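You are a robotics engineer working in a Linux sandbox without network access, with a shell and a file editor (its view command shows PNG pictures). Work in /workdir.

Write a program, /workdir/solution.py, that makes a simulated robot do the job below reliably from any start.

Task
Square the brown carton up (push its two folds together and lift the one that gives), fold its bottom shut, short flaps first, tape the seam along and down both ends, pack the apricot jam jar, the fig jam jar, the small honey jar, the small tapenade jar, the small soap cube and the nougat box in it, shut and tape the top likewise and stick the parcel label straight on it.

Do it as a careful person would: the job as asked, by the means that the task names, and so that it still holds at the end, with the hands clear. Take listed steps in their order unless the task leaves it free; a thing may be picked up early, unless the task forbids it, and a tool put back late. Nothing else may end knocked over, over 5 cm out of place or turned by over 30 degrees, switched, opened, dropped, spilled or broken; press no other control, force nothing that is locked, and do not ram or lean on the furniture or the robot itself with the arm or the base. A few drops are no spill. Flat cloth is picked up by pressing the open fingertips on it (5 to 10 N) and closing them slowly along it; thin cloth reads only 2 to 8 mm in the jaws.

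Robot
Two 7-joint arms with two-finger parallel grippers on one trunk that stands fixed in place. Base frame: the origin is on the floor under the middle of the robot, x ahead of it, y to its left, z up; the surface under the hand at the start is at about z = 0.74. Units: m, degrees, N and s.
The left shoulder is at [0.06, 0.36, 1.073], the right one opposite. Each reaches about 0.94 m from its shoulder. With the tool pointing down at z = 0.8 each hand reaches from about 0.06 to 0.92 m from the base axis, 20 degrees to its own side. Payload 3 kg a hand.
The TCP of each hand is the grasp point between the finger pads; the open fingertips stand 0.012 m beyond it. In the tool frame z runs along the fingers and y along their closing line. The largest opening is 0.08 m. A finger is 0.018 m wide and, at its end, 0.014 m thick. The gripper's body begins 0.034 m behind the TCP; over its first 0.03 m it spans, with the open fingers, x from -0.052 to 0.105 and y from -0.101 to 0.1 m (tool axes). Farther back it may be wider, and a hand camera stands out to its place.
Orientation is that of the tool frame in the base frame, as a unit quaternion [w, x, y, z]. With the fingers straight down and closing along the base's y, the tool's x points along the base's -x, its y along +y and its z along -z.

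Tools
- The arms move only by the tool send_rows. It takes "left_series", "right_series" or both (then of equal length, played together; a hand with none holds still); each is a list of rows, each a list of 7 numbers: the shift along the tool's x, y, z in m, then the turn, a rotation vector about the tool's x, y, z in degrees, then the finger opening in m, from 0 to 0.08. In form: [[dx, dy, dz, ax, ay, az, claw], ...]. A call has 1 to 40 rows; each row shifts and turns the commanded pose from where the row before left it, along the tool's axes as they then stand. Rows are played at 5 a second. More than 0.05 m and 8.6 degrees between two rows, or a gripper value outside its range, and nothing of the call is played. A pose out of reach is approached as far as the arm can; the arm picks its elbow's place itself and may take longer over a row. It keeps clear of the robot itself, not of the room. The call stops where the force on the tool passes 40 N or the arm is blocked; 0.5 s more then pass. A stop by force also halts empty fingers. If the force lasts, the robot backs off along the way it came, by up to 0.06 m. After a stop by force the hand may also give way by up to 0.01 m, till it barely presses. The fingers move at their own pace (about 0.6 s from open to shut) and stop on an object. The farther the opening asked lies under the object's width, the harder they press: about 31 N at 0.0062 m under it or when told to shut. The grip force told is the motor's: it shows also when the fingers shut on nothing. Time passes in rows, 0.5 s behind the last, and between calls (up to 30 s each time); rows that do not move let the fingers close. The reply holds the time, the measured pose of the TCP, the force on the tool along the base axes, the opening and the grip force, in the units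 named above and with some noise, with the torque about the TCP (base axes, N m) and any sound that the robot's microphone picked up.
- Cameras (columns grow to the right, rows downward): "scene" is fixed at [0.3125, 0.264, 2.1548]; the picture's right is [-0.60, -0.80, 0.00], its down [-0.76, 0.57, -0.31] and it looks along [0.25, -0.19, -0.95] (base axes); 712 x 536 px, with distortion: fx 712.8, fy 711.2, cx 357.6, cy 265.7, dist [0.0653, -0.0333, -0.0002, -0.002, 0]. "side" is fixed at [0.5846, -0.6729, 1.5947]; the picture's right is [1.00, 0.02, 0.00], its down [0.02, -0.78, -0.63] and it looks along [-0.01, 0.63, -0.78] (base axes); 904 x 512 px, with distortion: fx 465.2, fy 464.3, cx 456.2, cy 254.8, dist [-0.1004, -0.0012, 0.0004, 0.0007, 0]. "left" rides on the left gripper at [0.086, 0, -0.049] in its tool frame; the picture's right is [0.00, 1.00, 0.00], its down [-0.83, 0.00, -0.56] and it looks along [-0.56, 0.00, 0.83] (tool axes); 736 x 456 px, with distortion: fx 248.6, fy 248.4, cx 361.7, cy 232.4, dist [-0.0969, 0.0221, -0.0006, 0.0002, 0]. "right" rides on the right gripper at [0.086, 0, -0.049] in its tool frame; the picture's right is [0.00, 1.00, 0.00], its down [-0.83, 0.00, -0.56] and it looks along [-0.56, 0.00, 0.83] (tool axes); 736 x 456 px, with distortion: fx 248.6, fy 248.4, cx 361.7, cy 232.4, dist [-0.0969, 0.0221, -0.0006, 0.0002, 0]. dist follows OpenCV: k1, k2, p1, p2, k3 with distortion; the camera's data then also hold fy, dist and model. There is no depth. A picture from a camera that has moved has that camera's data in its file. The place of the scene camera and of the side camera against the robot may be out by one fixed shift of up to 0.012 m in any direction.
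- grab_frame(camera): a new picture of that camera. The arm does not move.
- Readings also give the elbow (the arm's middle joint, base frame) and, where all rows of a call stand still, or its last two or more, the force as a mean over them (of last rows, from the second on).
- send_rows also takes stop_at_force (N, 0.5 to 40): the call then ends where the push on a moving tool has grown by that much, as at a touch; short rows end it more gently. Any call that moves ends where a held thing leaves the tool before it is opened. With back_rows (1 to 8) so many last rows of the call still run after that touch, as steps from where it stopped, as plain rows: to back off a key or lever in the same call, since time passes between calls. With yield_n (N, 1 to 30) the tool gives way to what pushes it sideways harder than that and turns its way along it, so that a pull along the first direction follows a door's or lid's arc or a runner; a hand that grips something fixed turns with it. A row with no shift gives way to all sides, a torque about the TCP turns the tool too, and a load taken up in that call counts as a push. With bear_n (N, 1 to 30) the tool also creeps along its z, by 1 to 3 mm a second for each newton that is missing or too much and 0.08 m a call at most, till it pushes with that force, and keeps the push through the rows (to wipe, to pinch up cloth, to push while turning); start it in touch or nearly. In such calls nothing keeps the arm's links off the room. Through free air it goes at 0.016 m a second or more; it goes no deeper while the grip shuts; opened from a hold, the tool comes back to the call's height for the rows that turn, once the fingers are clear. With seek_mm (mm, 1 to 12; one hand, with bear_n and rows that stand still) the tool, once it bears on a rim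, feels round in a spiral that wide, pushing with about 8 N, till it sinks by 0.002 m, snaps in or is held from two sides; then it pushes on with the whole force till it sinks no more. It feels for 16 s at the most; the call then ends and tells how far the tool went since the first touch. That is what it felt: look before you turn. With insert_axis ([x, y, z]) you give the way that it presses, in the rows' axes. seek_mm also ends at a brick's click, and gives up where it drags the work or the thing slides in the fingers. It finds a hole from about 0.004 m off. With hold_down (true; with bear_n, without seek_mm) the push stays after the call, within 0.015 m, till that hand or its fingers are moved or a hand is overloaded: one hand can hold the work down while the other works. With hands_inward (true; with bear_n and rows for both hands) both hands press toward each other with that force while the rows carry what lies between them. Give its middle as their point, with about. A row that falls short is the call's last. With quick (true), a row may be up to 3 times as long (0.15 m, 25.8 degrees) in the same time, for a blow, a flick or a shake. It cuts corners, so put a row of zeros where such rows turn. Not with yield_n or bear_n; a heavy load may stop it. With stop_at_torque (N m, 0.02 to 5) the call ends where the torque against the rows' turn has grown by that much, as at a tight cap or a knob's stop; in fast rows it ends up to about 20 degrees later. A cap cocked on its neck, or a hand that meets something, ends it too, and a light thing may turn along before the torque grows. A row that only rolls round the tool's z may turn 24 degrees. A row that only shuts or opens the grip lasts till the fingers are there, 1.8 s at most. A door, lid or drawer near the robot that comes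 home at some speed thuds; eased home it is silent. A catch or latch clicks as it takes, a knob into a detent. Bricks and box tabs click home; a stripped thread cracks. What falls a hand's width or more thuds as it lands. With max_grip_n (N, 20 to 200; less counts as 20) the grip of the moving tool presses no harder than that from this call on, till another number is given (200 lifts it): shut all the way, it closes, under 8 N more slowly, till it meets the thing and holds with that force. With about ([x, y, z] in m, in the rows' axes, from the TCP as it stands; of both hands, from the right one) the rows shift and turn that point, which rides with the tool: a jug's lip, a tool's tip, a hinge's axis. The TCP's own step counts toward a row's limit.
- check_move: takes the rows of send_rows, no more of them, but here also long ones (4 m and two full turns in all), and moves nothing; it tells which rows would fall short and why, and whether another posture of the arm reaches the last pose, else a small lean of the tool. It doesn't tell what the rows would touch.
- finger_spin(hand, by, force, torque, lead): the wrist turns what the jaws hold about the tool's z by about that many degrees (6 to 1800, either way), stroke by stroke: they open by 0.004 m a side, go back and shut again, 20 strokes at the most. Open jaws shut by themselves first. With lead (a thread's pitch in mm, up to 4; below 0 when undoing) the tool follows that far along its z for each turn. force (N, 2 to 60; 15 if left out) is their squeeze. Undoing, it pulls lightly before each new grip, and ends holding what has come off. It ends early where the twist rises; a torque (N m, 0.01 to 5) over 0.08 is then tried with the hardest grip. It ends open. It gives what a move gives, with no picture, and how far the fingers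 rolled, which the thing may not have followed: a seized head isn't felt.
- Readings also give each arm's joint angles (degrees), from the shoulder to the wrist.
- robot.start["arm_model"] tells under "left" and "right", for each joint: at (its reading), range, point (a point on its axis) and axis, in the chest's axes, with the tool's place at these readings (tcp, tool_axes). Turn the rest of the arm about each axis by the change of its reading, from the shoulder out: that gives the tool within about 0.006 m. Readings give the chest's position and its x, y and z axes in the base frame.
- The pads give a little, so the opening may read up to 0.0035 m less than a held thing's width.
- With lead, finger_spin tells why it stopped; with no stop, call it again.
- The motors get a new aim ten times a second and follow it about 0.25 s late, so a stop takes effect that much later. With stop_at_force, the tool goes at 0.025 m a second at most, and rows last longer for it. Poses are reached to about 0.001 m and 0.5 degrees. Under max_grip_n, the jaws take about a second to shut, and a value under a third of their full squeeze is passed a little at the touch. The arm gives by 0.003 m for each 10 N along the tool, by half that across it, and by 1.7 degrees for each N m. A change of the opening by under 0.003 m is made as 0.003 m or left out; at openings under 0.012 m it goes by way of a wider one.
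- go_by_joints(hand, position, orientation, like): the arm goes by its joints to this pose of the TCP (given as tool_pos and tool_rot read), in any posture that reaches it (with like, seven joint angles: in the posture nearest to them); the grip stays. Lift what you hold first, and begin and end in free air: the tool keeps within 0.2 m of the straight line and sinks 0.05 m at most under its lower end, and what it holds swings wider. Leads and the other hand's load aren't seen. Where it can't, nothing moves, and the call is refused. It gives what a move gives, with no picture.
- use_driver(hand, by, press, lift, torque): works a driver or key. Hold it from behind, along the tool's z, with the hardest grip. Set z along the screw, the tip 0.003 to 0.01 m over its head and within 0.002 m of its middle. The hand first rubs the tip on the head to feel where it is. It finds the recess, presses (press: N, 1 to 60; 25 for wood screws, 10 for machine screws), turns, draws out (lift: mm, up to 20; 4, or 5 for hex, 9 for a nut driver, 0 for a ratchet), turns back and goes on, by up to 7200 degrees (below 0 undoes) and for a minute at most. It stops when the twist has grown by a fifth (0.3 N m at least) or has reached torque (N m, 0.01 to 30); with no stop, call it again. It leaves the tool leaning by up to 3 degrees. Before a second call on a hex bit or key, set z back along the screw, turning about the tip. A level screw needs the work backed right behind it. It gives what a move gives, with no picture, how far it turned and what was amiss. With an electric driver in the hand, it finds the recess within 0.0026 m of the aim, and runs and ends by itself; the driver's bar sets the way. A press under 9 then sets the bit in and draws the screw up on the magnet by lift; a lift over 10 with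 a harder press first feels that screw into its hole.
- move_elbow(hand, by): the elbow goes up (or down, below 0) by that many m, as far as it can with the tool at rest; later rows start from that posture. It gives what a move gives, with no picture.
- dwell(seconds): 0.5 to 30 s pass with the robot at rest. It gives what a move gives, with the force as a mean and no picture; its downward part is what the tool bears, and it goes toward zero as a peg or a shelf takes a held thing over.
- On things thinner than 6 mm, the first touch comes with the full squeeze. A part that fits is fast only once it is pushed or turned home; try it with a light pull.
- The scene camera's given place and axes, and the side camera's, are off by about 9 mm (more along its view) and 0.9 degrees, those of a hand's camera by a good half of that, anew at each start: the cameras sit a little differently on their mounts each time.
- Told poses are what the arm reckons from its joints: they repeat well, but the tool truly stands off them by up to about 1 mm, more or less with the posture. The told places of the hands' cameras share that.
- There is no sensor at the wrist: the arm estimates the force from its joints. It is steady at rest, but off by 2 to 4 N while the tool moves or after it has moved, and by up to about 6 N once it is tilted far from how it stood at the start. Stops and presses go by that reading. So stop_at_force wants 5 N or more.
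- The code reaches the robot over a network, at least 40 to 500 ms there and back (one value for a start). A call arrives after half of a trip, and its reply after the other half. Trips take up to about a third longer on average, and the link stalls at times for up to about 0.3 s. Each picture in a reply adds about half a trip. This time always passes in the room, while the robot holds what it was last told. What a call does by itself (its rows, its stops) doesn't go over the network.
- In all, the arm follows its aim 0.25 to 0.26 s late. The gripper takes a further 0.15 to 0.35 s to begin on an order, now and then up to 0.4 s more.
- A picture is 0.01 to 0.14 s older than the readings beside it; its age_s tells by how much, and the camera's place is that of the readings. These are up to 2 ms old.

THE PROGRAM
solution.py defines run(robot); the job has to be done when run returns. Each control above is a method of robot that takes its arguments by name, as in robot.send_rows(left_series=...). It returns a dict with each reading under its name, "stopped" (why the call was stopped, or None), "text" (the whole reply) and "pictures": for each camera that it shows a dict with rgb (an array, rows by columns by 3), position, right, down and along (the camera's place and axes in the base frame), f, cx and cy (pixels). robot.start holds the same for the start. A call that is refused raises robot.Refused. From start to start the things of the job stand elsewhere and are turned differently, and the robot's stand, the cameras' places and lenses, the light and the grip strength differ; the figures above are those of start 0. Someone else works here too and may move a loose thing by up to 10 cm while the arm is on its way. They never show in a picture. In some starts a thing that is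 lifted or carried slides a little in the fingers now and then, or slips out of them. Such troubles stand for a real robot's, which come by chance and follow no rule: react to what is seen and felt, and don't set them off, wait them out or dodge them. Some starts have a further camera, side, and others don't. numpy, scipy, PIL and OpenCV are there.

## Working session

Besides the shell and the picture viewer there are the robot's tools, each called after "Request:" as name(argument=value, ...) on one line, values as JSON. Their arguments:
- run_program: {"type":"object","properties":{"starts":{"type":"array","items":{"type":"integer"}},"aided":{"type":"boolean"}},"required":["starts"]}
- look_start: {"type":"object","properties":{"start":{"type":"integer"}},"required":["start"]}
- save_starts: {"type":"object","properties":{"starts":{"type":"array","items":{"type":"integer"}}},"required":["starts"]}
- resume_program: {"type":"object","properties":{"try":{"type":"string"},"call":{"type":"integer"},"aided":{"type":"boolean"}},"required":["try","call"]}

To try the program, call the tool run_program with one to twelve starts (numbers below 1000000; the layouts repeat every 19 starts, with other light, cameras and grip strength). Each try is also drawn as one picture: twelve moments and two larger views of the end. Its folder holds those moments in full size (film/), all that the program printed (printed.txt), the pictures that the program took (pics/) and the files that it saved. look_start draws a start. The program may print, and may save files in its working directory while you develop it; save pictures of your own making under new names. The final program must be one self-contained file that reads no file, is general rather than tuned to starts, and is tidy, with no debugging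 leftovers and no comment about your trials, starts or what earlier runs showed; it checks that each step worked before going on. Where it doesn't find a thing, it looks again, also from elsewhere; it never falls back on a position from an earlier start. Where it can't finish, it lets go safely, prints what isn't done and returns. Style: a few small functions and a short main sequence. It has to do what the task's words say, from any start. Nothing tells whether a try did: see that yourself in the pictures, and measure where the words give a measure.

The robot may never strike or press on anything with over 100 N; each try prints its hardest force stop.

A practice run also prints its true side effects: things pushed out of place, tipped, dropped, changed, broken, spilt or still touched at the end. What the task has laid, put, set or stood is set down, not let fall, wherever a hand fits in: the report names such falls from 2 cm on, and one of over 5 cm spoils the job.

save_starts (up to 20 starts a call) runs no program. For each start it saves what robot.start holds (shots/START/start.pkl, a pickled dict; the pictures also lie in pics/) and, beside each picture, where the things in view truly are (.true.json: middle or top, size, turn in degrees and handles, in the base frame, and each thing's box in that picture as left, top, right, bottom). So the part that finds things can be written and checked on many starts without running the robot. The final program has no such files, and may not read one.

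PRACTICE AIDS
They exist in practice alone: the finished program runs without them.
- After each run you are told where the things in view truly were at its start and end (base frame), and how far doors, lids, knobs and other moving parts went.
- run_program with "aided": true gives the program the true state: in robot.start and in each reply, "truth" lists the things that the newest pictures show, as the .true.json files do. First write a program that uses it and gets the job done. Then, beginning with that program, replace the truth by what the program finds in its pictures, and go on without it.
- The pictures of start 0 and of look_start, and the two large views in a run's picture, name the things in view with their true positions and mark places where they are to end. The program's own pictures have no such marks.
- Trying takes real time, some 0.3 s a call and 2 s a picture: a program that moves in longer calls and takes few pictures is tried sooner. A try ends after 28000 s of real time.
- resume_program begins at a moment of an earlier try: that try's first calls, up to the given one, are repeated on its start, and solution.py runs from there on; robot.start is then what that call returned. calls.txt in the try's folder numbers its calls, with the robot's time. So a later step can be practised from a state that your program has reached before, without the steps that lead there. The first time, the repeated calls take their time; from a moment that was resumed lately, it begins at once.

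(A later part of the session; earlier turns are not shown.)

```bash
cd /workdir && cat src/c_box.py | sed -n 1,300p
```

```text
# ---------------------------------------------------------------- squaring and turning the carton

FLAT = {'flat': 2, 'gaping': 14, 'wide': 27}     # how far the flat carton is open: at first, and where it has sprung back
LYING = {'tube': lying_shape(0.1025, 0.0725, (-1, 1)), 'on end': lying_shape(0.0725, 0.1025, (-1,)),
         **{form: flat_shape(angle) for form, angle in FLAT.items()}}
UPRIGHT, AJAR, SHUT = (0, 0, 0, 0), (90, 90, 52, 52), (90, 90, 90, 90)


class Box(namedtuple('Box', 'x y yaw form height', defaults=(0.0,))):
    """The carton: its form is a way of lying or, where it stands, the angles of its flaps. The seam runs `along`."""

    @property
    def shape(self):
        return LYING.get(self.form) or box_shape(self.height, self.form)

    @property
    def along(self):
        return turn(Z, self.yaw) @ X

    @property
    def across(self):
        return turn(Z, self.yaw) @ Y

    def at(self, along=0.0, across=0.0, up=0.0):
        return vec(self.x, self.y, TABLE + self.height + up) + along * self.along + across * self.across

    def hinge(self, side):
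        if abs(side @ self.along) > 0.5:
            return self.at(up=-0.0045) + HALF_LONG * side
        return self.at(up=-0.0015) + HALF_WIDE * side


def raised(poses, by):
    return {h: (p[0] + by * Z, *p[1:]) for h, p in poses.items()}


def free_place(wanted, half, yaw, things, xs):
    """The place near `wanted`, at one of the xs, where an oblong keeps clear of the things (x, y, radius)."""
    def merit(place):
        beyond = np.abs((things[:, :2] - place) @ turn(Z, yaw)[:2, :2]) - half
        room = np.linalg.norm(np.maximum(beyond, 0), axis=1) + np.minimum(beyond.max(1), 0) - things[:, 2]
        return min(room.min(), 0.02) - 0.05 * np.linalg.norm(place - wanted)
    return max((vec(x, y) for x in xs for y in wanted[1] + np.arange(-0.12, 0.121, 0.005)), key=merit)


def drag_flat(arms, flat, goal):
    """Presses on the middle of the flat carton and draws it over the table."""
    hand, middle, end = 'left' if flat.y > 0 else 'right', flat.at(up=0.0155), goal.at(up=0.0155)
    arms.home()
    arms.move({hand: [(middle + 0.1 * Z,), (middle + 0.013 * Z,)]})
    arms.move({hand: [(middle,), (end + 0.005 * unit(end - middle),)]}, 0.01)
    arms.shift(hand, 0.1 * Z)


def at_folds(x, y, yaw, squeeze, angle=2, leans=(12, 12), press=0.0):
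    """Both hands at the folds of the carton, which lies flat around (x, y) and is opened by `angle`."""
    u = turn(Z, yaw) @ X
    fixed = vec(x, y, TABLE + 0.006) - (0.17 - squeeze) * u
    gives = (vec(x, y, TABLE + 0.0078 + 0.14 * sin(angle) - press)
             + (0.03 + 0.14 * cos(angle) + 0.003 * sin(angle) - squeeze) * u)
    left, right = lean(-u, -leans[0], -1), lean(u, -leans[1], -1)
    return {'left': (fixed + left @ vec(0.009, 0, -0.0075), left, 0.05),
            'right': (gives + right @ vec(0.009, 0, -0.001), right, 0.05)}


def slide_flat(arms, flat, place):
    """Takes the flat carton by its folds and slides it to `place`, its folds left and right."""
    def poses(squeeze, up=0.0, pose=flat[:3]):
        return raised(at_folds(*pose, squeeze, FLAT[flat.form]), up)

    arms.follow([poses(0.025, 0.1), poses(0.025, 0.022)], 0.03)
    arms.follow([poses(-0.012, 0.018), poses(-0.012, 0.001), poses(0.002)], 0.005)
    arms.follow([poses(0.002, 0, pose) for pose in np.linspace(flat[:3], (*place, -90), 7)], 0.015, 4)


def part_layers(arms, x, y):
    """Pushes the folds together and lifts them a little, so that the lower layer sags away."""
    arms.follow([at_folds(x, y, -90, 0.003), raised(at_folds(x, y, -90, 0.003), 0.02)]
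                + [raised(at_folds(x, y, -90, s, leans=(-2, -2)), 0.02) for s in (0.003, 0.009)], 0.003, 4)


def open_tube(arms, x, y):
    """Goes on pushing, lifts the fold that gives and bends the tube past square."""
    def opened(angle, shift=0.105, squeeze=0.003, left=-15):
        back = max(0.0, 0.0273 - 0.0655 / np.tan(np.radians(angle)))       # the wall meets the left hand's body
        press = np.interp(angle, (50, 85, 100, 150), (0, 0.008, 0.008, 0.003))
        leans = left, np.interp(angle, (30, 45, 85), (12, 25, 40))
        poses = at_folds(x, y - shift, -90, squeeze, angle, leans, press)
        poses['left'] = (poses['left'][0] + vec(0, back, 0.0055 if left < 0 else 0.001), *poses['left'][1:])
        return poses

    arms.follow([opened(20, 0, 0.006, 10), opened(30, 0, 0.004, 10), opened(38, 0, 0.004, 10)], 0.007)
    arms.follow([opened(38, 0.05, 0.004, 8), opened(45, 0.105, 0.004, 0)], 0.012)
    arms.follow([opened(55, squeeze=0.004)], 0.004)
    arms.follow([opened(a) for a in (65, 75, 85, 93, 100)], 0.008)
    arms.move({'left': [(arms.aim['left'][0] + by,) for by in (vec(0, 0.01, 0.03), vec(0, 0.14, 0.2))]})
    arms.move({'right': [opened(a, squeeze=0.002)['right'] for a in arc(107, 137, 6)]}, 0.012)
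    arms.call('dwell', seconds=8)                   # the creases take a while to set
    arms.move({'right': [opened(a, squeeze=0)['right'] for a in arc(130, 80, 10)]}, 0.012)
    arms.shift('right', vec(0, -0.02, 0.08), step=0.02)


def square_up(arms, flat, tube):
    slide_flat(arms, flat, (tube.x, tube.y + 0.02))
    if flat.form == 'flat':
        part_layers(arms, tube.x, tube.y + 0.02)
    open_tube(arms, tube.x, tube.y + 0.02)


def pinch_card(arms):
    if not 0.0005 < arms.grip('right', 0.0) < 0.008:
        raise Failed('the fingers did not find the flap')


def stand_up(arms, lying, end):
    """Pinches the upper flap of the lying carton and stands it as `end`, with that flap on top."""
    reach = HALF_WIDE if end.yaw else HALF_LONG
    grasp, target = lying.at(-0.092, 0, 2 * reach + 0.002), end.at(up=0.0435) + reach * X
    level, halfway, upright = (turn(Y, a) @ frame(X, -Y) for a in (0, 45, 90))
    arms.home('left')
    arms.posture('right', USUAL, *arms.aim['right'])
    arms.move({'right': [(grasp - 0.03 * X + 0.12 * Z, upright, 0.05), (grasp - 0.06 * X + 0.08 * Z, halfway),
                         (grasp - 0.05 * lying.along, turn(Z, lying.yaw) @ level)]})
    arms.go('right', grasp, step=0.015)
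    pinch_card(arms)
    arms.move({'right': [(vec(*grasp[:2], 1.0),), (vec(*(grasp + target)[:2] / 2, 1.03), halfway),
                         (vec(*target[:2], 1.0), upright), (target + 0.02 * Z,)]}, 0.025, 6)
    arms.go('right', target, step=0.006)
    arms.grip('right', 0.03)
    arms.shift('right', 0.08 * Z)


def swing_round(arms, box, end):
    """Pinches the far long flap and turns the standing carton till it stands as `end`."""
    grasp, target = (b.hinge(-b.across) + (FLAP - 0.025) * Z for b in (box, end))
    arms.home('left')
    arms.move({'right': [(grasp + 0.08 * Z, down(box.yaw), 0.04), (grasp,)]}, 0.03)
    pinch_card(arms)
    arms.move({'right': [(grasp + 0.01 * Z,), (target + 0.01 * Z, down(end.yaw)), (target,)]}, 0.01, 6)
    arms.grip('right', 0.03)
    arms.shift('right', 0.08 * Z)


def tip_over(arms, box, goal):
    """Takes the carton between both hands and stands it on an end, open toward the robot."""
    def poses(corner, roll, gap, yaw=0.0):
        rot = turn(Z, yaw) @ turn(Y, roll - 50)
        return {h: (corner + rot @ (s * (0.0835 + gap) - 0.024 * Z), rot @ lean(s, 8, -1), 0.024)
                for h, s in SIDES.items()}

    start, end = box.at(-0.103), goal.at(0.05, 0, 0.206)
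    arms.follow([poses(start + 0.12 * Z, 50, 0.08, box.yaw), poses(start + 0.06 * Z, 0, 0.06, box.yaw)])
    for hand in HANDS:
        arms.posture(hand, (7, 16, 36, 137, -107, 41, 46))
    arms.follow([poses(start + 0.02 * Z, 0, 0.02, box.yaw), poses(start, 0, 0.012, box.yaw)])
    arms.follow([poses(start, 0, -0.004, box.yaw)], 0.004)
    arms.follow([poses(start + (end - start) * r / 90 * (X + Y) + (0.206 * sin(r) + ON_FLAPS * (cos(r) - 1) + 0.02) * Z,
                       r, -0.004, box.yaw * (1 - r / 90)) for r in arc(0, 90)], 0.02, 5)
    arms.follow([poses(end, 90, -0.004), poses(end, 90, 0.015)], 0.005)
    arms.follow([poses(end + 0.1 * Z - 0.04 * X, 50, 0.06)])


def slide_shut(arms, box, goal):
    """Takes the shut carton between both hands and slides it over the table."""
    def poses(place, gap, up=-0.015):
        return {h: touch(place.at(up=up) + (HALF_WIDE + 0.0015) * side, side, lean(side, 8, -1), 0.06, gap)
                for h, side in zip(HANDS, (place.across, -place.across))}

    arms.follow([poses(box, 0.06, 0.12), poses(box, 0.02, 0.04), poses(box, 0.012)])
    arms.follow([poses(box, -0.004)], 0.004)
    arms.follow([poses(Box(*pose, *box[3:]), -0.004) for pose in np.linspace(box[:3], goal[:3], 5)] + [poses(goal, 0.012)], 0.008, 3)
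    arms.follow([poses(goal, 0.04, 0.1)])


# ---------------------------------------------------------------- flaps

def on_flap(box, side, angle, rot, claw, face=1, gap=0.0, lever=0.054):
    """Pose that touches a flap's outer (1) or inner (-1) face. Angle 0 is upright, 90 shut."""
    radius = np.interp(angle, (30, 70), (lever, 0.04))
    tilt = np.degrees(np.arctan2(rot[:, 2] @ side, -rot[2, 2]))
    edge = box.hinge(side) + FLAP * (Z * cos(angle) - side * sin(angle))
    angle = max(angle, tilt) if face > 0 else min(angle, tilt)      # else its edge meets the finger's side
    outward, normal = Z * cos(angle) - side * sin(angle), face * (side * cos(angle) + Z * sin(angle))
    return touch(edge - (FLAP - radius) * outward, normal, rot, claw, gap + 0.0015)


def bend_pair(arms, box, left, first, last, leans, camera=-1):
    """Bends two opposite flaps, the left hand's toward `left`, to an angle and eases them back to rest.

    `leans` holds how far each hand leans outward at a flap that is spread and at one that is upright.
    """
    first, last = vec(*first), np.broadcast_to(last, 2)
    face, ways = np.sign(last[0] - first[0]), np.abs(last - first)
    rest = last - face * np.minimum(ways, 60)

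    def poses(angles, gap=0.0):
        return {h: on_flap(box, s, a, lean(s, np.interp(a, (-50, 0), tilts), camera), 0.06, face, gap)
                for h, s, a, tilts in zip(HANDS, (left, -left), angles, leans)}
    arms.follow([raised(poses(first, 0.018), 0.07), poses(first, 0.018)])
    arms.follow([poses(first + face * np.minimum(a, ways)) for a in arc(0, ways.max())], 0.01)
    arms.follow([poses(a) for a in arc(last, rest)] + [raised(poses(rest, 0.01), 0.08)], 0.02)


def bend_long(arms, box, last, leans):
    bend_pair(arms, box, box.across, box.form[2:], last, [leans] * 2)


def bend_short(arms, box, last):
    """Bends the short flaps from the sides or, where the seam points ahead, from the near and the far end."""
    if box.yaw > 45:
        bend_pair(arms, box, box.along, box.form[1::-1], last, [(75, 75)] * 2, 1)
    else:
        arms.move({'left': (box.at(-0.15, 0.15, 0.17), down(0)), 'right': (box.at(0.1, -0.15, 0.17), down(90))})
        bend_pair(arms, box, -box.along, box.form[:2], last, [(10, 28), (0, 14)])


def on_seam(box, up, swing=45, lift=0):
    """Left hand with one finger on the left flap; swung round that finger, the other one comes onto the right flap."""
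    side, fingers = turn(Z, swing) @ box.across, turn(Z, swing) @ box.along
    return touch(box.at(-0.008, 0.029, up) - 0.037 * fingers, Z, turn(side, lift) @ lean(side, 30, -1), 0.06)


def on_flank(box, up):
    """Left hand with both fingers on the left flap, out of the gun's way."""
    return touch(box.at(-0.02, 0.05, up), Z, lean(box.across, 45, -1), 0.08)


def fold_long_flaps(arms, box):
    """Holds the short flaps down and folds the long ones over them; the left hand keeps them shut."""
    holder = lean(box.across, 20)

    def hold(up):
        return touch(box.at(across=0.0085, up=up), Z, holder, 0.08)

    def right(angle, gap=0.0):
        pos, rot, claw = on_flap(box, -box.across, angle, lean(-box.across, 70), 0.02, gap=gap, lever=0.066)
        return pos + 0.03 * box.along, rot, claw

    def left(angle, gap=0.0):
        pos, rot, claw = on_flap(box, box.across, angle, lean(box.across, 30, -1), 0.06, gap=gap)
        return pos - 0.045 * box.along, rot, claw

    arms.move({'left': [(box.at(0, 0.1, 0.17), down(), 0.08), hold(0.1)],
               'right': [(box.at(0.03, -0.17, 0.12), down()), right(-30, 0.015)]})
    if box.form not in (AJAR, SHUT):
        arms.move({'left': [hold(0.05), hold(-0.008)]}, 0.008)
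    arms.move({'right': [right(a) for a in arc(-30, 60)]}, 0.008)
    arms.shift('left', -0.11 * holder[:, 2], step=0.02)
    arms.move({'left': [(box.at(-0.04, 0.16, 0.15), down()), (box.at(-0.04, 0.16, 0.13), left(0)[1]), left(-30, 0.025)]})
    arms.move({'left': [left(a) for a in arc(-30, 60)]}, 0.008)
    arms.follow([{'left': left(a), 'right': right(a)} for a in (75, 90)], 0.006)
    arms.move({'left': [on_seam(box, -0.001, swing, 5) for swing in arc(0, 45)] + [on_seam(box, -0.0045)]}, 0.008, 6)
    arms.move({'right': [right(80), (box.at(0.03, -0.15, 0.12),)]}, 0.025)


# ---------------------------------------------------------------- tape

ROLLER = vec(-0.188, -0.034, 0.0)       # the gun's roller, seen from the hand that holds it
RISING = ((0, 20, 40, 55, 68, 82, 100), (0, 0, 10, 30, 55, 80, 90),     # the gun's pitch and swing, the roller's height
          (0.029, 0.0285, 0.0265, 0.0235, 0.04, 0.06, 0.07))


def on_handle(gun, spin=0):
    return placed((-0.046, -0.016, TABLE + 0.029), gun)[0, 0], down(gun[2] + spin)


def grip_gun(arms, grasp, rot, force=200):
    """Takes the handle as deep as the hand gets down; returns by how much that falls short."""
    arms.go('right', grasp + 0.2 * Z, rot, 0.055)
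    arms.go('right', grasp, step=0.005, stop_at_force=10)
    short = arms.aim['right'][0][2] - grasp[2]
    if short > 0.001:
        arms.shift('right', 0.003 * Z)
    if short > 0.016 or abs(arms.grip('right', 0.0, max_grip_n=force) - 0.022) > 0.003:
        raise Failed('the fingers did not find the handle of the tape gun')
    return short


def lay_gun(arms, gun, height, spin=0, clear=np.inf):
    """Carries the held gun at this height to the pose `gun` and lays it down; it is turned where y is under `clear`."""
    grasp, rot = on_handle(gun, spin)
    over = grasp + height * Z
    aside = vec(over[0], min(over[1], clear), over[2])
    arms.move({'right': [(vec(*arms.aim['right'][0][:2], over[2]),), (aside,), (aside, rot), (over,), (grasp + 0.025 * Z,)]}, 0.015, 5)
    arms.go('right', grasp, step=0.0025, stop_at_force=8)
    arms.grip('right', 0.05)
    arms.shift('right', 0.15 * Z)


def topple_gun(arms, gun):
    """Eases the gun, which stands on an edge, over onto its plate."""
    fits = {side: fit([arms.view('right')], standing_gun_shape(side), gun, (0.04, 0.04, 10)) for side in (1, -1)}
    side = max(fits, key=lambda side: fits[side][1])
    gun = fits[side][0]
    note('topple', fits)  #D
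    over_roll = placed((0.012, 0, TABLE + 0.097), gun)[0, 0]
    rot = turn(turn(Z, gun[2]) @ Y, -20) @ down((gun[2] + 90) % 180 - 90)     # leans away from the nose
    arms.move({'right': [(over_roll + 0.16 * Z, rot, 0.08), (over_roll + 0.1 * Z,)]})
```

```bash
cd /workdir && cat src/c_box.py | sed -n 300,570p
```

```text
    arms.move({'right': [(over_roll + 0.16 * Z, rot, 0.08), (over_roll + 0.1 * Z,)]})
    arms.go('right', over_roll, step=0.005, stop_at_force=8)
    aside = side * turn(Z, gun[2]) @ Y      # the finger rises with the roll; a level push would only slide the gun
    arms.move({'right': [(over_roll + on * aside + up * Z,) for on, up in ((0.014, 0), (0.04, 0.016), (0.09, 0.021))]}, 0.005, stop_at_force=10)
    arms.shift('right', 0.14 * Z)


def flip_gun(arms, gun, goal):
    """Lifts the upturned gun by the end of its handle, so that it swings down in a light grip, and lays it over at `goal`."""
    def swung(pose, side, angle, height=0.285):
        point = placed((0.145 - 0.285 * cos(angle), 0.016 * side, TABLE + 0.029 + height * sin(angle)), pose)[0, 0]
        away = (point - SHOULDERS['right']) * (X + Y)
        return point - unit(away) * max(0.0, np.linalg.norm(away) - 0.775) * sin(angle)      # stays within reach

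    grip_gun(arms, swung(gun, 1, 0), down((gun[2] + 90) % 180 - 90), force=20)
    half_turn = 180 * (abs(gun[2]) < 90) + goal[2]
    arms.move({'right': [(swung(gun, 1, a),) for a in arc(0, 60)] + [(swung(gun, 1, 90, 0.3),)]}, 0.015)
    arms.move({'right': [(swung(goal, -1, 90, 0.3), down(half_turn / 2)),
                         (None, turn(turn(Z, goal[2]) @ Y, -20) @ down(half_turn))]}, 0.02, 6)
    arms.go('right', swung(goal, -1, 90, 0.24), step=0.003, stop_at_force=6)
    height = arms.aim['right'][0][2] - TABLE - 0.029
    arms.move({'right': [(swung(goal, -1, a, height),) for a in arc(90, 0)]}, 0.012)
    arms.grip('right', 0.05, max_grip_n=200)
    arms.go('right', swung(goal, -1, 0) + 0.2 * Z, down(half_turn))


class Taping:
    """One run of the held gun, whose roller is led through points (along, up, tilt, across) around the carton."""

    END = HALF_LONG + 0.0015

    def __init__(self, arms, box):
        self.arms, self.box, self.slip, self.point, self.heard, self.torn = arms, box, np.zeros(3), None, '', False
        self.low = max(-0.052, 0.005 - box.height / 2)      # the tabs end short of those that come from below
        self.taken = self.see_gun()

    def hand(self, roller, rot):
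        """Hand pose that puts the roller's axle there, however the gun has slipped."""
        held = rot @ turn(Y, self.slip[2])
        return roller - rot @ ROLLER - held @ vec(self.slip[0], 0, self.slip[1]), held

    def pose(self, along, up, tilt, across=0.0, twist=0.0):
        pos, rot = self.hand(self.box.at(along, across, up), turn(self.box.across, -tilt) @ frame(self.box.across, Z))
        return pos, turn(self.box.across, twist) @ rot

    def rising(self, gun):
        """Hand poses that bring the gun upright. The table bears its nose till it hangs steeply, as it may pivot in the grip."""
        grasp, rot = on_handle(gun)
        first, last = (grasp + rot @ ROLLER)[:2], vec(0.68, min(gun[1], self.box.y - 0.19))
        poses = []
        for part in np.linspace(0, 1, 13):
            pitch, swing, up = (np.interp(part, np.linspace(0, 1, 7), values) for values in RISING)
            rot = turn(Z, gun[2] + part * (self.box.yaw - gun[2])) @ turn(Y, pitch) @ turn(X, swing) @ down()
            poses.append(self.hand(vec(*first + part * (last - first), TABLE + up), rot))
        return poses

    def see_gun(self):
        """Where the gun is seen along the hand's x and z, and how it is turned between the fingers."""
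        view, (pos, rot) = copy(self.arms.view('right')), self.arms.pose('right')
        axes = rot @ frame(-Y, X)
        view.place, view.axes = ZOOM * (view.place - pos) @ axes, axes.T @ view.axes
        straight, turned = (fit([view], held_gun_shape(), np.zeros(3), (0.022 * ZOOM, 0.015 * ZOOM, spin)) for spin in (0, 15))
        pose, merit = turned if turned[1] > straight[1] + 0.08 else straight
        note('gun seen', f0(pose / (ZOOM, ZOOM, 1), K3 * 10), merit); inhand('')  #D
        return pose / (ZOOM, ZOOM, 1) if merit > FAIR else np.zeros(3)

    def roll(self, points, step=0.008, twist=4.0):
        """Returns how far the roller is held back (along, up) at the last point, some 0.45 mm a newton."""
        self.point = points[-1]
        self.arms.move({'right': [self.pose(*p) for p in points]}, step, twist)
        self.heard += self.arms.reading['text'].partition('heard')[2]
        if self.arms.width('right') > 0.027 + 0.0005 * sum(points[-1][4:]):
            raise Failed('the tape gun is caught')
        (pos, rot), (aim, aim_rot) = self.arms.pose('right'), self.arms.aim['right']
        lag = pos - aim + (rot - aim_rot) @ ROLLER
        return vec(lag @ self.box.along, lag[2], 0)

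    def press(self, point, way, give, free):
        """Moves the roller from `point` along `way`, and no farther, till the card holds it back by `give`."""
        width, gone, length = self.arms.width('right'), 0.0, np.linalg.norm(way)
        while True:
            held = (self.roll([point + gone * unit(way)], 0.004) - free) @ unit(give)
            miss, prised = np.linalg.norm(give) - held, self.arms.width('right') > width + 0.0004
            if miss < 0.0004 or prised or gone >= length:
                note('press', f0((gone, held), 1e4), prised)  #D
                return point + gone * unit(way)
            gone = min(length, gone + max(0.8 * miss, 0.001))

    def start_tape(self, far, free, give):
        """Rolls up the far wall; returns whether the tape has stuck. Twisted against the handle, a weak grip presses harder."""
        width = self.arms.width('right')
        for twist in (0, 0.7, 1.5, 3, 6, 9, 12, 15, 18):
            if (self.roll([(far, self.low, -10, 0, twist)]) - free)[0] > give:
                break
            if twist > 2 and self.arms.width('right') < width + 0.00015 * (twist - 2):
                raise Failed('the carton slides away from the roller')
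        note('twist', twist)  #D
        self.roll([(far, -0.006, -10, 0, 1.1 * twist)])
        self.slip[0] -= 0.0005 * twist          # the handle creeps down as it is twisted
        self.roll([(far, -0.006, -10)])
        return ' rip' in self.heard

    def up_far_wall(self):
        """Sticks the tape's end on and leads it round the edge; returns the roller's height for the seam."""
        self.roll([(self.END + 0.03, self.low, -10, -0.125), (self.END + 0.028, self.low, -10)], 0.02)
        slip = self.see_gun() - self.taken
        self.slip = slip * (np.abs(slip) > (0.004, 0.004, 4))
        free = self.roll([(self.END + 0.022, self.low, -10)])
        far = self.press(vec(self.END + 0.012, self.low, -10), -0.013 * X, vec(0.0062, 0, 0), free)[0] - 0.001
        for give in (0.006, 0.0075, 0.009):
            if self.start_tape(far, free, give):
                self.heard = ''
                self.roll([(far - 0.004 + 0.012 * cos(a), 0.016 * sin(a), -10) for a in (0, 30, 60, 90)], 0.004)
                return self.press(vec(far - 0.014, 0.014, -10), -0.013 * Y, vec(0, 0.0028, 0), free)[1]
            self.roll([(far + 0.012, -0.006, -10), (far + 0.012, self.low, -10), (far, self.low, -10)])
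        raise Failed('no tape is heard coming off the roll')

    def along_seam(self, up):
        """The left hand holds the seam shut till the tape does, and then steps aside."""
        self.roll([(self.END - 0.04, up, -5), (0.036, up, -5)])
        self.arms.move({'left': [on_seam(self.box, 0.004), on_flank(self.box, 0.004), on_flank(self.box, -0.004)]}, 0.01, 6)
        self.roll([(-0.017, up, 0), (-0.047, up, 20), (-0.072, up - 0.001, 40), (0.008 - self.END, up - 0.001, 55)])
        self.roll([(-self.END - 0.004, up + 0.003, 62), (-self.END - 0.017, 0.012, 70), (-self.END - 0.026, -0.006, 78)], 0.004)

    def down_near_wall(self):
        """The left hand backs the carton from behind; tilting the gun at the end brings its blade onto the tape."""
        def behind(gap, up):
            return touch(box.at(self.END, 0.005, up), box.along, lean(box.across, 15, -1), 0.0, gap)

        arms, box, low = self.arms, self.box, self.low
        free = self.roll([(-self.END - 0.021, -0.006, 78)], 0.004)
        arms.move({'left': [on_flank(box, 0.03), behind(0.014, 0.03), behind(0.008, -0.018)]}, 0.02)
        arms.move({'left': behind(-0.001, -0.018)}, 0.004)
        near = self.press(vec(-self.END - 0.014, -0.006, 78), 0.012 * X, vec(-0.0028, -0.0022, 0), free)[0] + 0.001
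        self.torn = 'snap' in self.heard
        self.roll([(near, low, 78)], 0.005)
        self.heard = ''
        self.roll([(near, low, 55), (near - 0.001, low, 46), (near - 0.001, low, 36)], twist=3)
        if 'snap' not in self.heard:
            self.roll([(near - 0.001, low, 28)], twist=3)
        self.roll([(near - 0.035, low, 36), (near - 0.035, low + 0.01, 30, -0.13)], 0.02)
        arms.move({'left': [behind(0.01, -0.018), behind(0.01, 0.06), (box.at(-0.05, 0.22, 0.2), lean(Y, 0, -1), 0.08)]})

    def break_off(self):
        """Takes the roller off the card and out to the side."""
        along, up, tilt = self.point[:3]
        off, over = vec(along + 0.015 * np.sign(along), up, tilt), vec(along + 0.015 * np.sign(along), 0.04, min(tilt, 30))
        for point in (*np.linspace(off, over, 5)[1:], (*over, -0.15)):
            with suppress(OutOfReach):
                self.arms.move({'right': self.pose(*point)}, 0.02, 5)

    def run(self, gun):
        """Tapes the carton and lays the gun back in its place, also where the run has to be broken off."""
        self.arms.move({'right': self.rising(gun)}, 0.02, 5)
        try:
            self.along_seam(self.up_far_wall())
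            self.down_near_wall()
        except Failed as trouble:
            if self.arms.width('right') < 0.015:
                raise
            print('Trouble:', trouble)
            self.break_off()
        for first in (12, 9, 6, 3):
            with suppress(OutOfReach):
                self.arms.move({'right': self.rising(gun)[first:first - 3:-1]}, 0.02, 5)
        self.arms.move({'right': self.rising(gun)[0]}, 0.004, stop_at_force=10)
        self.arms.grip('right', 0.05)
        self.arms.shift('right', 0.15 * Z)


# ---------------------------------------------------------------- packing

def over_good(good, at, up=0.0, spin=0):
    end, row = good.slot
    yaw = spin + (0 if end else (at[2] + 135) % 90 - 45)
    rot = turn(Z, yaw) @ lean(Y, -10 if row > 0 else 0, -1)     # leaning lifts the camera clear of the left flap
    away = vec(*at[:2], 0) - SHOULDERS['left'] * (X + Y)
    rot = turn(np.cross(away, Z), np.clip(285 * (np.linalg.norm(away) - 0.785), 0, 25)) @ rot      # and reaches farther
    return vec(*at[:2], TRAY + good.height - good.grip + 0.012 + up), rot, 0.066


def take_good(arms, good, at, spin):
    """Looks at the thing once more from just above it, and takes it."""
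    arms.move({'left': [over_good(good, at, 0.13, spin), over_good(good, at, 0.07, spin)]})
    at, merit = fit([arms.view('left')], good_shape(good, TRAY), at, (0.015, 0.015, 0 if good.slot[0] else 10))
    if merit < CLEAR:
        raise Failed(f'the {good.name} is no longer there')
    arms.move({'left': over_good(good, at, 0.03, spin)})
    blocked = arms.move({'left': over_good(good, at, 0, spin)}, 0.005, stop_at_force=10)
    if blocked or abs(arms.grip('left', 0.02) - good.width) > 0.013:
        raise Failed(f'the fingers did not find the {good.name}')


def put_good(arms, box, good):
    """Stands the held thing in its slot."""
    end, row = good.slot
    tilt = turn(Z, box.yaw) @ turn(Y, -15 * end)    # keeps the outer finger off the end wall
    base = box.at(0.066 * end, 0.003 + 0.033 * row, 0.008 + 0.007 * abs(end) - box.height)
    held, rot, _ = over_good(good, (0, 0, 0))
    target = base + (held[2] - TRAY) * tilt[:, 2]
    if not end:                                     # the hand is as long as the carton and stays above it
        target[2] = box.at(up=-0.033 + 0.003 * (row > 0))[2]
    arms.move({'left': [(vec(*arms.aim['left'][0][:2], 0.94),), (vec(*target[:2], 0.94), tilt @ rot), (target + 0.04 * Z,)]}, 0.025)
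    arms.go('left', target, step=0.008)
    arms.grip('left', arms.width('left') + 0.008)
    arms.move({'left': [(target + 0.02 * tilt[:, 2],), (vec(*target[:2], 0.93),)]}, 0.02)


# ---------------------------------------------------------------- label

Pinch = namedtuple('Pinch', 'roll skew at_feeder at_carton')     # how the hand holds the label; the arm's postures
PINCHES = (Pinch(1, 35, (10, 18, -5, 140, -110, 50, 45), (45, 27, 9, 120, -70, 68, 25)),
           Pinch(-1, 8, (-25, 16, 3, 138, 115, 38, -55), (20, 20, 18, 130, -120, 25, -125)))
LABEL_AT = (-0.008, 0.027)


def on_label(pinch, bend, ahead, pitch, claw=0.0):
    """Hand pose, one finger above the other, that holds the label's end just behind the point where it bends."""
    way = ahead * cos(pitch) - Z * sin(pitch)
    rot = frame(way, pinch.roll * np.cross(ahead, Z)) @ turn(Y, pinch.skew)
    return bend - 0.022 * way - 0.012 * rot[:, 2], rot, claw


def take_label(arms, label):
    """Pinches the end that overhangs the feeder and peels the label off."""
    ahead = turn(Z, label[2]) @ X
    pinch = PINCHES[int(label[2] - np.degrees(np.arctan2(*(label - SHOULDERS['right'])[1::-1])) > 12)]
    bend = vec(*label[:2], FEEDER + 0.002) - 0.019 * ahead
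    arms.move({'right': on_label(pinch, bend - 0.02 * ahead + 0.2 * Z, ahead, 90, 0.06)})
    arms.posture('right', pinch.at_feeder, *on_label(pinch, bend + 0.15 * Z, ahead, 35)[:2])
    arms.move({'right': on_label(pinch, bend - 0.04 * ahead + 0.028 * Z, ahead, 35, 0.06)})
    arms.move({'right': on_label(pinch, bend, ahead, 35, 0.06)}, 0.01)
    arms.grip('right', 0.0)
    grasp = arms.aim['right'][0]
    arms.move({'right': [(grasp + up * Z + on * ahead,) for up, on in ((0.05, 0.018), (0.13, 0.025), (0.2, 0))]}, 0.008)
    snap('label_held', 'right')  #D
    return pinch


def lay_label(arms, box, pinch):
    """Sets the free end down, holds it there with the left hand and draws the finger out from under the other end."""
    def hold(along, up, claw=0.0):
        return on_label(pinch, box.at(LABEL_AT[0] + along, LABEL_AT[1], up), box.along, 40, claw)

    def press(along, up, tilt=0, aside=0.0):
        return touch(box.at(LABEL_AT[0] + along, LABEL_AT[1] + aside, up), Z, lean(box.along, tilt, -1), 0.03)

    midway = np.mean([pinch.at_feeder, pinch.at_carton], 0), *on_label(pinch, vec(0.57, -0.22, 1.04), X, 80)[:2]
    arms.go('left', vec(0.59, 0.37, 1.06), lean(Y, 0, -1), 0.03)
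    arms.posture('right', *midway)
    with suppress(Failed):
        arms.posture('right', pinch.at_carton, *on_label(pinch, vec(0.56, 0, 1.02), X, 40)[:2])
    arms.move({'right': [hold(0, 0.16), hold(0, 0.09)]}, 0.02)
    snap('label_over', 'right', 'left')  #D
    arms.move({'right': [hold(-0.001, 0.049), hold(-0.011, 0.035), hold(-0.016, 0.02), hold(-0.018, 0.008)]}, 0.005)
    snap('label_down', 'right', 'left')  #D
    arms.move({'left': [press(0.042, 0.12, 20, 0.18), press(0.042, 0.025, 32, 0.04), press(0.042, 0.012, 32)]})
    arms.move({'left': [press(0.042, -0.005, 32), ()]}, 0.005)
    snap('label_pressed', 'right', 'left')  #D
    arms.grip('right', 0.014)
    arms.move({'right': [hold(-0.045, 0.008, 0.014), hold(-0.07, 0.015, 0.014)]}, 0.005)
    snap('label_out', 'right', 'left')  #D
    arms.move({'right': [(box.at(-0.12, -0.1, 0.07),), (box.at(-0.08, -0.2, 0.2),)]})
    with suppress(Failed):
        arms.posture('right', *midway)
        arms.posture('right', USUAL, vec(0.53, -0.3, 1.08), down())
    dabs = [press(along, up) for along in (0.012, -0.012, -0.032, -0.046) for up in (0.012, -0.005, -0.005, 0.012)]
    arms.move({'left': [press(0.042, 0.015, 32), press(0.012, 0.02)] + dabs}, 0.007)
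```

```bash
cd /workdir && cat src/d_job.py; cat src/y_dev.py
```

```text
# ---------------------------------------------------------------- looking

TRIES = 3
SURVEY = ((0.45, 0.28, 1.08, 0, 0), (0.58, 0.36, 1.0, 60, 0), (0.6, 0.42, 0.98, 60, 34),     # x, y, z, yaw, tilt
          (0.66, 0.3, 0.98, 0, 34), (0.58, 0.24, 1.0, -60, 0), (0.52, 0.36, 0.98, 0, 0), (0.58, 0.16, 1.04, 0, 0))
VIEWPOINTS = ((0.65, 0.28), (0.65, 0.5), (0.8, 0.35), (0.52, 0.35), (0.65, 0.1))


def calibrate(arms):
    """Looks over the table from several poses to learn how the cameras sit on the hands."""
    pictures = {h: [] for h in HANDS}
    arms.home()
    for x, y, z, yaw, tilt in SURVEY:
        arms.move({h: (vec(x, 0, z) + y * s, turn(Z, yaw * s[1]) @ lean(-X, -tilt, -1)) for h, s in SIDES.items()})
        for hand in HANDS:
            pictures[hand].append(arms.view(hand).picture)
    arms.errors, arms.views = {h: mount_error(pictures[h]) for h in HANDS}, {}


def best_match(view, shapes, guess, spans):
    """Merit, number and pose of the shape that matches best."""
    found = []
    for number, shape in enumerate(shapes):
        pose, merit = fit([view], shape, guess, spans)
        found.append((merit, number, (*pose[:2], (pose[2] + 180) % 360 - 180)))
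        if merit > SURE:
            break
    return max(found)


def find(arms, hand, name, shapes, spin, last=None):
    """Looks for a thing from above where it last was, then from elsewhere; returns its pose and its shape's number."""
    spots, best = [vec(x, y * SIDES[hand][1], 0) for x, y in VIEWPOINTS], (0,)
    for spot in spots if last is None else [last, *spots]:
        for _ in range(2):
            over = vec(min(spot[0] - 0.03, 0.74), spot[1], 0.98)
            if np.linalg.norm(arms.aim[hand][0] - over) > 0.001:
                with suppress(Failed):
                    arms.go(hand, over, down(), 0.08)
            merit, number, pose = found = best_match(arms.view(hand), shapes, spot, (0.2, 0.2, spin))
            beneath = np.linalg.norm((pose - spot)[:2]) < 0.05
            if merit > SURE and (beneath or last is None):
                return vec(*pose), number
            best = max(best, found)
            if beneath or merit < FAIR:
                break
            spot = vec(*pose)
    if best[0] < CLEAR:
        raise Failed(f'the {name} is nowhere to be seen')
    return vec(*best[2]), best[1]


def find_good(arms, good, last=None):
    return find(arms, 'left', good.name, [good_shape(good, TRAY)], 0 if good.slot[0] else 45, last)[0]


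def find_gun(arms, last=None):
    """The gun's pose, and how it rests."""
    shapes = [gun_shape(1), gun_shape(-1), standing_gun_shape(1), standing_gun_shape(-1)]
    pose, number = find(arms, 'right', 'tape gun', shapes, 180, last)
    return pose, ('roll up', 'plate up', 'on edge', 'on edge')[number]


def find_label(arms, last=None):
    return find(arms, 'right', 'label', [label_shape(FEEDER, 'slate')], 90, last)[0]


def see_carton(arms, *guesses, hands=HANDS, enough=FAIR):
    """Looks at the carton; returns the guess that fits best, moved to where the carton is."""
    top = max(guess.shape.lines[..., 2].max() for guess in guesses)
    for back, aside in ((0.04, 0.2), (0.1, 0.26), (-0.03, 0.17)):
        arms.park({h: vec(guesses[0].x - back, guesses[0].y, max(top + 0.17, 1.04)) + aside * SIDES[h] for h in hands})
        fits = [(*fit([arms.view(h) for h in hands], guess.shape, vec(*guess[:3]),
                      (0.14, 0.25, 180) if guess.form in FLAT else (0.11, 0.11, 40)), guess) for guess in guesses]
        pose, merit, guess = max(fits, key=lambda found: found[1])
        if merit > enough:
            return Box(*pose, *guess[3:])
    raise Failed('the carton is not to be seen in the form that it should have')


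def is_taped(arms, box):
    """Whether tape lies on both sides of the seam, all along it, and down both end walls."""
    def tape_at(hand, places):
        view = arms.view(hand)
        points = np.array([[box.at(along, across, up) for across in (-0.01, 0.01, -0.05, 0.05)] for along, up in places])
        tone = view.read('tone', view.pixels(points))
        note(hand, f0((tone[:, :2] - tone[:, 2:].min(1, keepdims=True)).ravel(), 100))  #D
        return tone[:, :2] > tone[:, 2:].min(1, keepdims=True) + 0.22

    seam = [(along, 0) for along in np.linspace(-0.09, 0.09, 7)]
    parts = [tape_at('left', seam) | tape_at('right', seam)]
    arms.move({'left': (box.at(-0.18, 0.2, 0.16), down(-25)), 'right': (box.at(0.2, -0.12, 0.12), turn(Y, -15) @ down(130))})
    parts += [tape_at(hand, [(end, -depth) for depth in (0.015, 0.022, 0.03)]) for hand, end in zip(HANDS, (-HALF_LONG, HALF_LONG))]
    return min(part.mean() for part in parts) > 0.8


def is_packed(arms, box, good):
    arms.go('left', box.at(-0.01, 0, 0.16), down(), 0.08)
    slot = vec(*box.at(0.066 * good.slot[0], 0.033 * good.slot[1])[:2], box.yaw)
    return fit([arms.view('left')], good_shape(good, TABLE + 0.006), slot, (0.02, 0.02, 0 if good.slot[0] else 25))[1] > FAIR


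# ---------------------------------------------------------------- the job

class Job:
    """The steps of the job, each of which is checked and, if need be, done again."""

    def __init__(self, arms):
        self.arms, self.box, self.goods, self.gun, self.label, self.line = arms, None, {}, None, None, 0.0

    def advance(self, goal, act, *details, halfway=()):
        """Acts on the carton till it is seen to be like `goal`; a miss may leave it in one of the forms `halfway`."""
        for _ in range(TRIES):
            box = self.box
            with self.arms.trying():
                act(self.arms, box, *details or [goal])
            self.box = see_carton(self.arms, *dict.fromkeys([goal, box, *(box._replace(form=form) for form in halfway)]))
            if self.box[3:] == goal[3:] and abs(self.box.yaw - goal.yaw) < 30:
                return
        raise Failed('the carton does not take the form that it should')

    def bend(self, form, act, *details):
        self.advance(self.box._replace(form=form), act, *details, halfway=set(product(*zip(self.box.form, form))))

    def look_round(self):
        calibrate(self.arms)
        self.goods = {good: find_good(self.arms, good) for good in GOODS}
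        self.gun, self.label = find_gun(self.arms)[0], find_label(self.arms)
        self.box = see_carton(self.arms, Box(0.62, 0, -90, 'flat'))

    def square_up(self):
        gun = placed([(0.035, 0.0075, 0.048), (-0.06, -0.017, 0.02), (-0.12, -0.017, 0.02)], self.gun)[0]
        things, flat = np.vstack([gun, *((x, y, 0.06) for x, y, _ in self.goods.values())]), self.box
        self.line = np.clip(free_place(vec(0.585, -0.02), (0.115, 0.14), 0, things, [0.585])[1], -0.08, 0.045)
        room = free_place(vec(*flat[:2]), (0.205, 0.118), flat.yaw, things, np.linspace(0.56, 0.73 - 0.17 * abs(cos(flat.yaw)), 8))
        if np.linalg.norm(room - flat[:2]) > 0.012:         # the hands need room at its folds
            self.advance(Box(*room, *flat[2:]), drag_flat)
        x, y = free_place(vec(0.57, (self.box.y - 0.01) / 2), (0.205, 0.118), -90, things, [0.57])
        self.advance(Box(x, y - 0.02, 0, 'tube'), square_up, halfway=FLAT)

    def fold_bottom(self):
        self.advance(Box(0.6, self.line, 90, UPRIGHT, ON_FLAPS), stand_up)
        self.bend((53, 53, 0, 0), bend_short, 112)
        self.advance(self.box._replace(x=0.6, y=self.line, yaw=0), swing_round)
        self.bend((53, 53, -27, -27), bend_long, -58, (5, 5))

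    def turn_over(self):
        self.advance(Box(0.6, self.line, 0, 'on end'), tip_over)
        self.advance(Box(0.57, self.line, 0, UPRIGHT, ON_BOTTOM), stand_up)
        self.bend((0, 0, -76, -65), bend_long, (-148, -125), (0, 5))
        self.bend((-50, -50, -76, -65), bend_short, -100)

    def pack(self, good):
        """Returns whether the thing got into the carton."""
        for spin in (0, 90, 0 if good.slot[0] == 0 else 45):
            at = self.goods[good] = find_good(self.arms, good, self.goods[good])
            with self.arms.trying('left'):
                take_good(self.arms, good, at, spin)
                put_good(self.arms, self.box, good)
            if is_packed(self.arms, self.box, good):
                return True
            self.box = see_carton(self.arms, self.box, hands=['left'])

    def pack_goods(self):
        """A thing that can't be got at waits till the others are out of its way."""
        waiting = list(GOODS)
        self.arms.home('right')
        for good in GOODS * 2:
            with self.arms.trying('left'):
                if good in waiting and self.pack(good):
                    waiting.remove(good)
        if waiting:
            raise Failed('the carton lacks the ' + ' and the '.join(good.name for good in waiting))

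    def fold_top(self):
        self.box = see_carton(self.arms, self.box)
        self.bend((57, 57, -76, -65), bend_short, 116)
        self.bend((57, 57, -27, -27), bend_long, 0, (35, 35))

    def take_gun(self):
        """Takes the gun by its handle; where the hand finds no room to get down, it first moves the gun a little."""
        for _ in range(TRIES + 1):
            self.gun = find_gun(self.arms, self.gun)[0]
            with self.arms.trying('right'):
                if grip_gun(self.arms, *on_handle(self.gun)) < 0.004:
                    return
                lay_gun(self.arms, self.gun + 0.015 * Y, 0.025)
        raise Failed('the hand does not get hold of the tape gun')

    def restore_gun(self):
        """Sees that the gun lies in its place with its roll up, however it came down."""
        gun = self.gun
        for _ in range(3 * TRIES):
            gun, rest = find_gun(self.arms, gun)
            if rest == 'roll up' and is_near(gun, self.gun, 0.012, 8):
                return
            with self.arms.trying('right'):
                if rest == 'on edge':
                    topple_gun(self.arms, gun)
                elif rest == 'plate up':
                    flip_gun(self.arms, gun, self.gun)
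                else:
                    spin = 180 * (gun[2] < -70)         # the wrist turns only so far that way
                    grip_gun(self.arms, *on_handle(gun, spin))
                    lay_gun(self.arms, self.gun, 0.1, spin, self.box.y - 0.29)
            self.arms.home('right')
        raise Failed('the tape gun does not get back to its place')

    def straighten(self):
        """Brings the shut carton back to where both hands can work at it, if it has been pushed away."""
        goal = self.box._replace(x=0.585, y=self.line, yaw=0)
        if not is_near(vec(*self.box[:3]), goal[:3], 0.045, 7):
            with self.arms.trying():
                slide_shut(self.arms, self.box, goal)
            self.box = see_carton(self.arms, *(goal._replace(form=form) for form in (SHUT, AJAR)))

    def shut(self):
        """Folds the long flaps over the short ones, where the left hand keeps them."""
        for _ in range(TRIES):
            with self.arms.trying():
                fold_long_flaps(self.arms, self.box)
                self.box = see_carton(self.arms, self.box._replace(form=SHUT), hands=['right'], enough=0.23)
                return
            self.box = see_carton(self.arms, self.box, self.box._replace(form=AJAR))
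        raise Failed('the long flaps do not get shut')

    def seal(self):
        """A strip that has torn on the way gets a second one over it."""
        for attempt in range(2 * TRIES):
            self.shut()
            pressing = self.arms.aim['left']
            self.take_gun()
            taping = Taping(self.arms, self.box)
            with self.arms.trying():
                self.arms.go('left', *pressing)
                taping.run(self.gun)
            self.arms.home('left')
            self.restore_gun()
            self.box = see_carton(self.arms, self.box, self.box._replace(form=AJAR))
            self.straighten()
            if is_taped(self.arms, self.box) and (attempt > 1 or not taping.torn):
                self.box = see_carton(self.arms, self.box._replace(form=SHUT))
                return self.arms.home()
        raise Failed('the tape does not lie as it should')

    def stick_label(self):
        for _ in range(TRIES):
            self.label = find_label(self.arms, self.label)
            with self.arms.trying():
                lay_label(self.arms, self.box, take_label(self.arms, self.label))
            self.box = box = see_carton(self.arms, self.box)
            pose, merit = fit([self.arms.view(h) for h in HANDS], label_shape(box.at()[2]), vec(*box[:3]), (0.05, 0.05, 30))
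            note('label off', turn(Z, -box.yaw)[:2, :2] @ (pose - box[:3])[:2], pose[2] - box.yaw, merit)  #D
            if merit > CLEAR and abs(pose[2] - box.yaw) < 8:
                return
        raise Failed('the label does not lie straight on the carton')


def is_near(pose, other, distance, degrees):
    return np.linalg.norm((pose - other)[:2]) < distance and abs(pose[2] - other[2]) < degrees


def run(robot):
    job = Job(Arms(robot))
    steps = [('find the things', job.look_round), ('square the carton up', job.square_up),
             ('fold the bottom', job.fold_bottom), ('shut and tape the bottom', job.seal), ('turn the carton over', job.turn_over),
             ('pack the goods', job.pack_goods), ('fold the top', job.fold_top), ('shut and tape the top', job.seal),
             ('stick the label on', job.stick_label), ('take the hands clear', job.arms.home)]
    steps = prepare(job, steps)  #D
    for done, (_, step) in enumerate(steps):
        try:
            step()
        except Failed as trouble:
            abort(trouble)  #D
            job.arms.let_go()
            print(f'Stopped, as {trouble}. Not done:', '; '.join(text for text, _ in steps[done:]))
            return


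# ================= development harness
import builtins, json, sys, time
def print(*a, **k):
    with open('log.txt', 'a') as f: builtins.print(*a, file=f)
np.set_printoptions(precision=4, suppress=True, linewidth=200)
def f0(v, k=1): return ','.join('%.0f' % x for x in np.asarray(v)*k)
K3 = vec(1e3, 1e3, 1)
SKIP = ('call', 'move', 'go', 'shift', 'grip', 'follow', 'view', 'posture', 'home', 'fit', 'tape_at', 'snap', 'note', 'who', 'best_match', 'inhand')
def who():
    f = sys._getframe(2)
    while f.f_code.co_name in SKIP or f.f_code.co_name[0] == '<': f = f.f_back
    return f.f_code.co_name
class Spy:
    def __init__(s, robot): s.r = robot; s.n = CALL0; s.start = robot.start; s.Refused = robot.Refused; s.truth = {}; s.all = {}; s.take(robot.start); s.tag = None
    def take(s, rep):
        if rep.get('truth'): s.truth = {t['name']: t for t in rep['truth']}; s.all.update(s.truth)
    def __getattr__(s, k):
        def call(**kw):
            s.n += 1; w = who(); rep = getattr(s.r, k)(**kw); s.take(rep)
            if k == 'grab_frame':
                p = rep['pictures'][kw['camera']]
                with open('looks.jsonl', 'a') as f:
                    f.write(json.dumps(dict(tag=s.tag or w, cam=kw['camera'], call=s.n, position=list(map(float, p['position'])), truth=s.truth, err=list(A.errors.get(kw['camera'], [])),
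                        pose=[A.pose(h)[0].tolist()+A.pose(h)[1].ravel().tolist()+[A.width(h)] for h in HANDS]))+'\n')
                return rep
            notes = [l.replace('heard: ', '') for l in rep.get('text', '').split('\n') if ': [' not in l and '_width' not in l and '_grasp' not in l and not l.startswith(('clock', 'stop'))]
            hs = [h for h in HANDS if h+'_series' in kw or kw.get('hand') == h]
            print(f'#{s.n} {w}', *[f"|{h[0]} {f0(rep[h+'_tool_pos'],1e3)} e {f0(vec(*rep[h+'_tool_pos'])-A.aim[h][0],1e3)} F {f0(rep[h+'_force'])}" + (f" w {1e3*rep[h+'_width']:.1f}" if rep[h+'_grasp_force'] > 3 else '') for h in hs],
                  '|', state(), *(['NOTE', notes] if notes else []), *(['STOP', rep['stopped'][:90]] if rep.get('stopped') else []))
            return rep
        return call
def state():
    T = A.robot.truth; c = T.get('brown carton', {}); i = T.get('brown carton inside', {}); g = T.get('green tape gun')
    a = {''.join(w[0] for w in k.split()[2:4]).upper(): t['now'] for k, t in T.items() if 'now' in t and 'carton' in k}
    w = [180-v if k == 'BW' else v for k, v in a.items() if k[1] == 'W']
    return ('th %.0f ' % w[0] if w else '') + ' '.join('%s:%.0f' % kv for kv in sorted(a.items()) if kv[0][1] != 'W' and abs(kv[1]) > 1.5) + (f" in {f0(i['top'],1000)} y{i['yaw']:.0f}" if i else '')
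def note(*a): print('   >', *a)
def snap(tag, *cams):
    A.robot.tag = tag
    for c in cams: A.robot.grab_frame(camera=c)
    A.robot.tag = None
def inhand(tag):
    t=A.robot.truth.get('green tape gun'); p,R=A.pose('right')
    if not t: return note(tag,'no truth')
    c,h=(vec(*t['centre'])-p)@R,(vec(*t['handles'][0])-p)@R; a=np.degrees(np.arctan2(c[2]-h[2],h[0]-c[0]))
    note(tag,'true slip',f0((h[0]-0.044*cos(a),h[2]+0.044*sin(a),-a),K3),'grip',A.reading['right_grasp_force'])
def truly(name):
    t = A.robot.truth.get(name) or A.robot.all.get(name)
    return t and f"true {f0(t['centre'],1e3)} y{t['yaw']:.0f} t{t['tilt']:.0f}"
def logged(fn, show):
    def wrapper(*a, **k):
        MERITS.clear(); t = time.process_time()
        try: r = fn(*a, **k)
        except Failed: print('   >', fn.__name__, 'FAILED', MERITS); raise
        print(f'   > {A.robot.n}', fn.__name__, show(r, *a), MERITS[-8:], '%.0fs' % (time.process_time()-t)); return r
    return wrapper
MERITS = []; _fit = fit
def fit(*a):
    r = _fit(*a); MERITS.append(round(float(r[1]), 2)); return r
FULL = {'tape gun': 'green tape gun', 'label': 'parcel label'}
find = logged(find, lambda r, a, h, name, *_: f'{name} {f0(r[0],K3)} n{r[1]} {truly(FULL.get(name, name))}')
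see_carton = logged(see_carton, lambda r, *_: f'{f0(r[:3],K3)} {r.form} | {state()}')
is_packed = logged(is_packed, lambda r, a, b, g: f'{r} {g.name} box {f0(b[:3],K3)} {truly(g.name)}')
def abort(trouble):
    print('FAILED', trouble); snap('abort', 'scene', 'left', 'right')
def lit(v): return np.round(np.asarray(v, float), 5).tolist()
def prepare(job, steps):
    def wrap(i, text, step):
        def go():
            b = job.box
            print(f'== {i} {text} t={A.reading.get("clock")} STATE', dict(step=i, call=A.robot.n, errors={h: lit(e) for h, e in A.errors.items()}, box=b and (*lit(b[:3]), *b[3:]), goods=[lit(p) for p in job.goods.values()],
                  gun=None if job.gun is None else lit(job.gun), label=None if job.label is None else lit(job.label), line=float(job.line)))
            step()
        return text, go
    steps = [wrap(i, *s) for i, s in enumerate(steps)]
    if STATE:
        A.errors = {h: vec(*e) for h, e in STATE['errors'].items()}; job.box = Box(*STATE['box']); job.goods = dict(zip(GOODS, np.array(STATE['goods'])))
        job.gun, job.label, job.line = vec(*STATE['gun']), vec(*STATE['label']), STATE['line']; steps = steps[STATE['step']:]
    return experiment(job, steps)
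_run, _Arms = run, Arms
def Arms(robot):
    global A
    A = _Arms(robot); return A
def run(robot): _run(Spy(robot))
```

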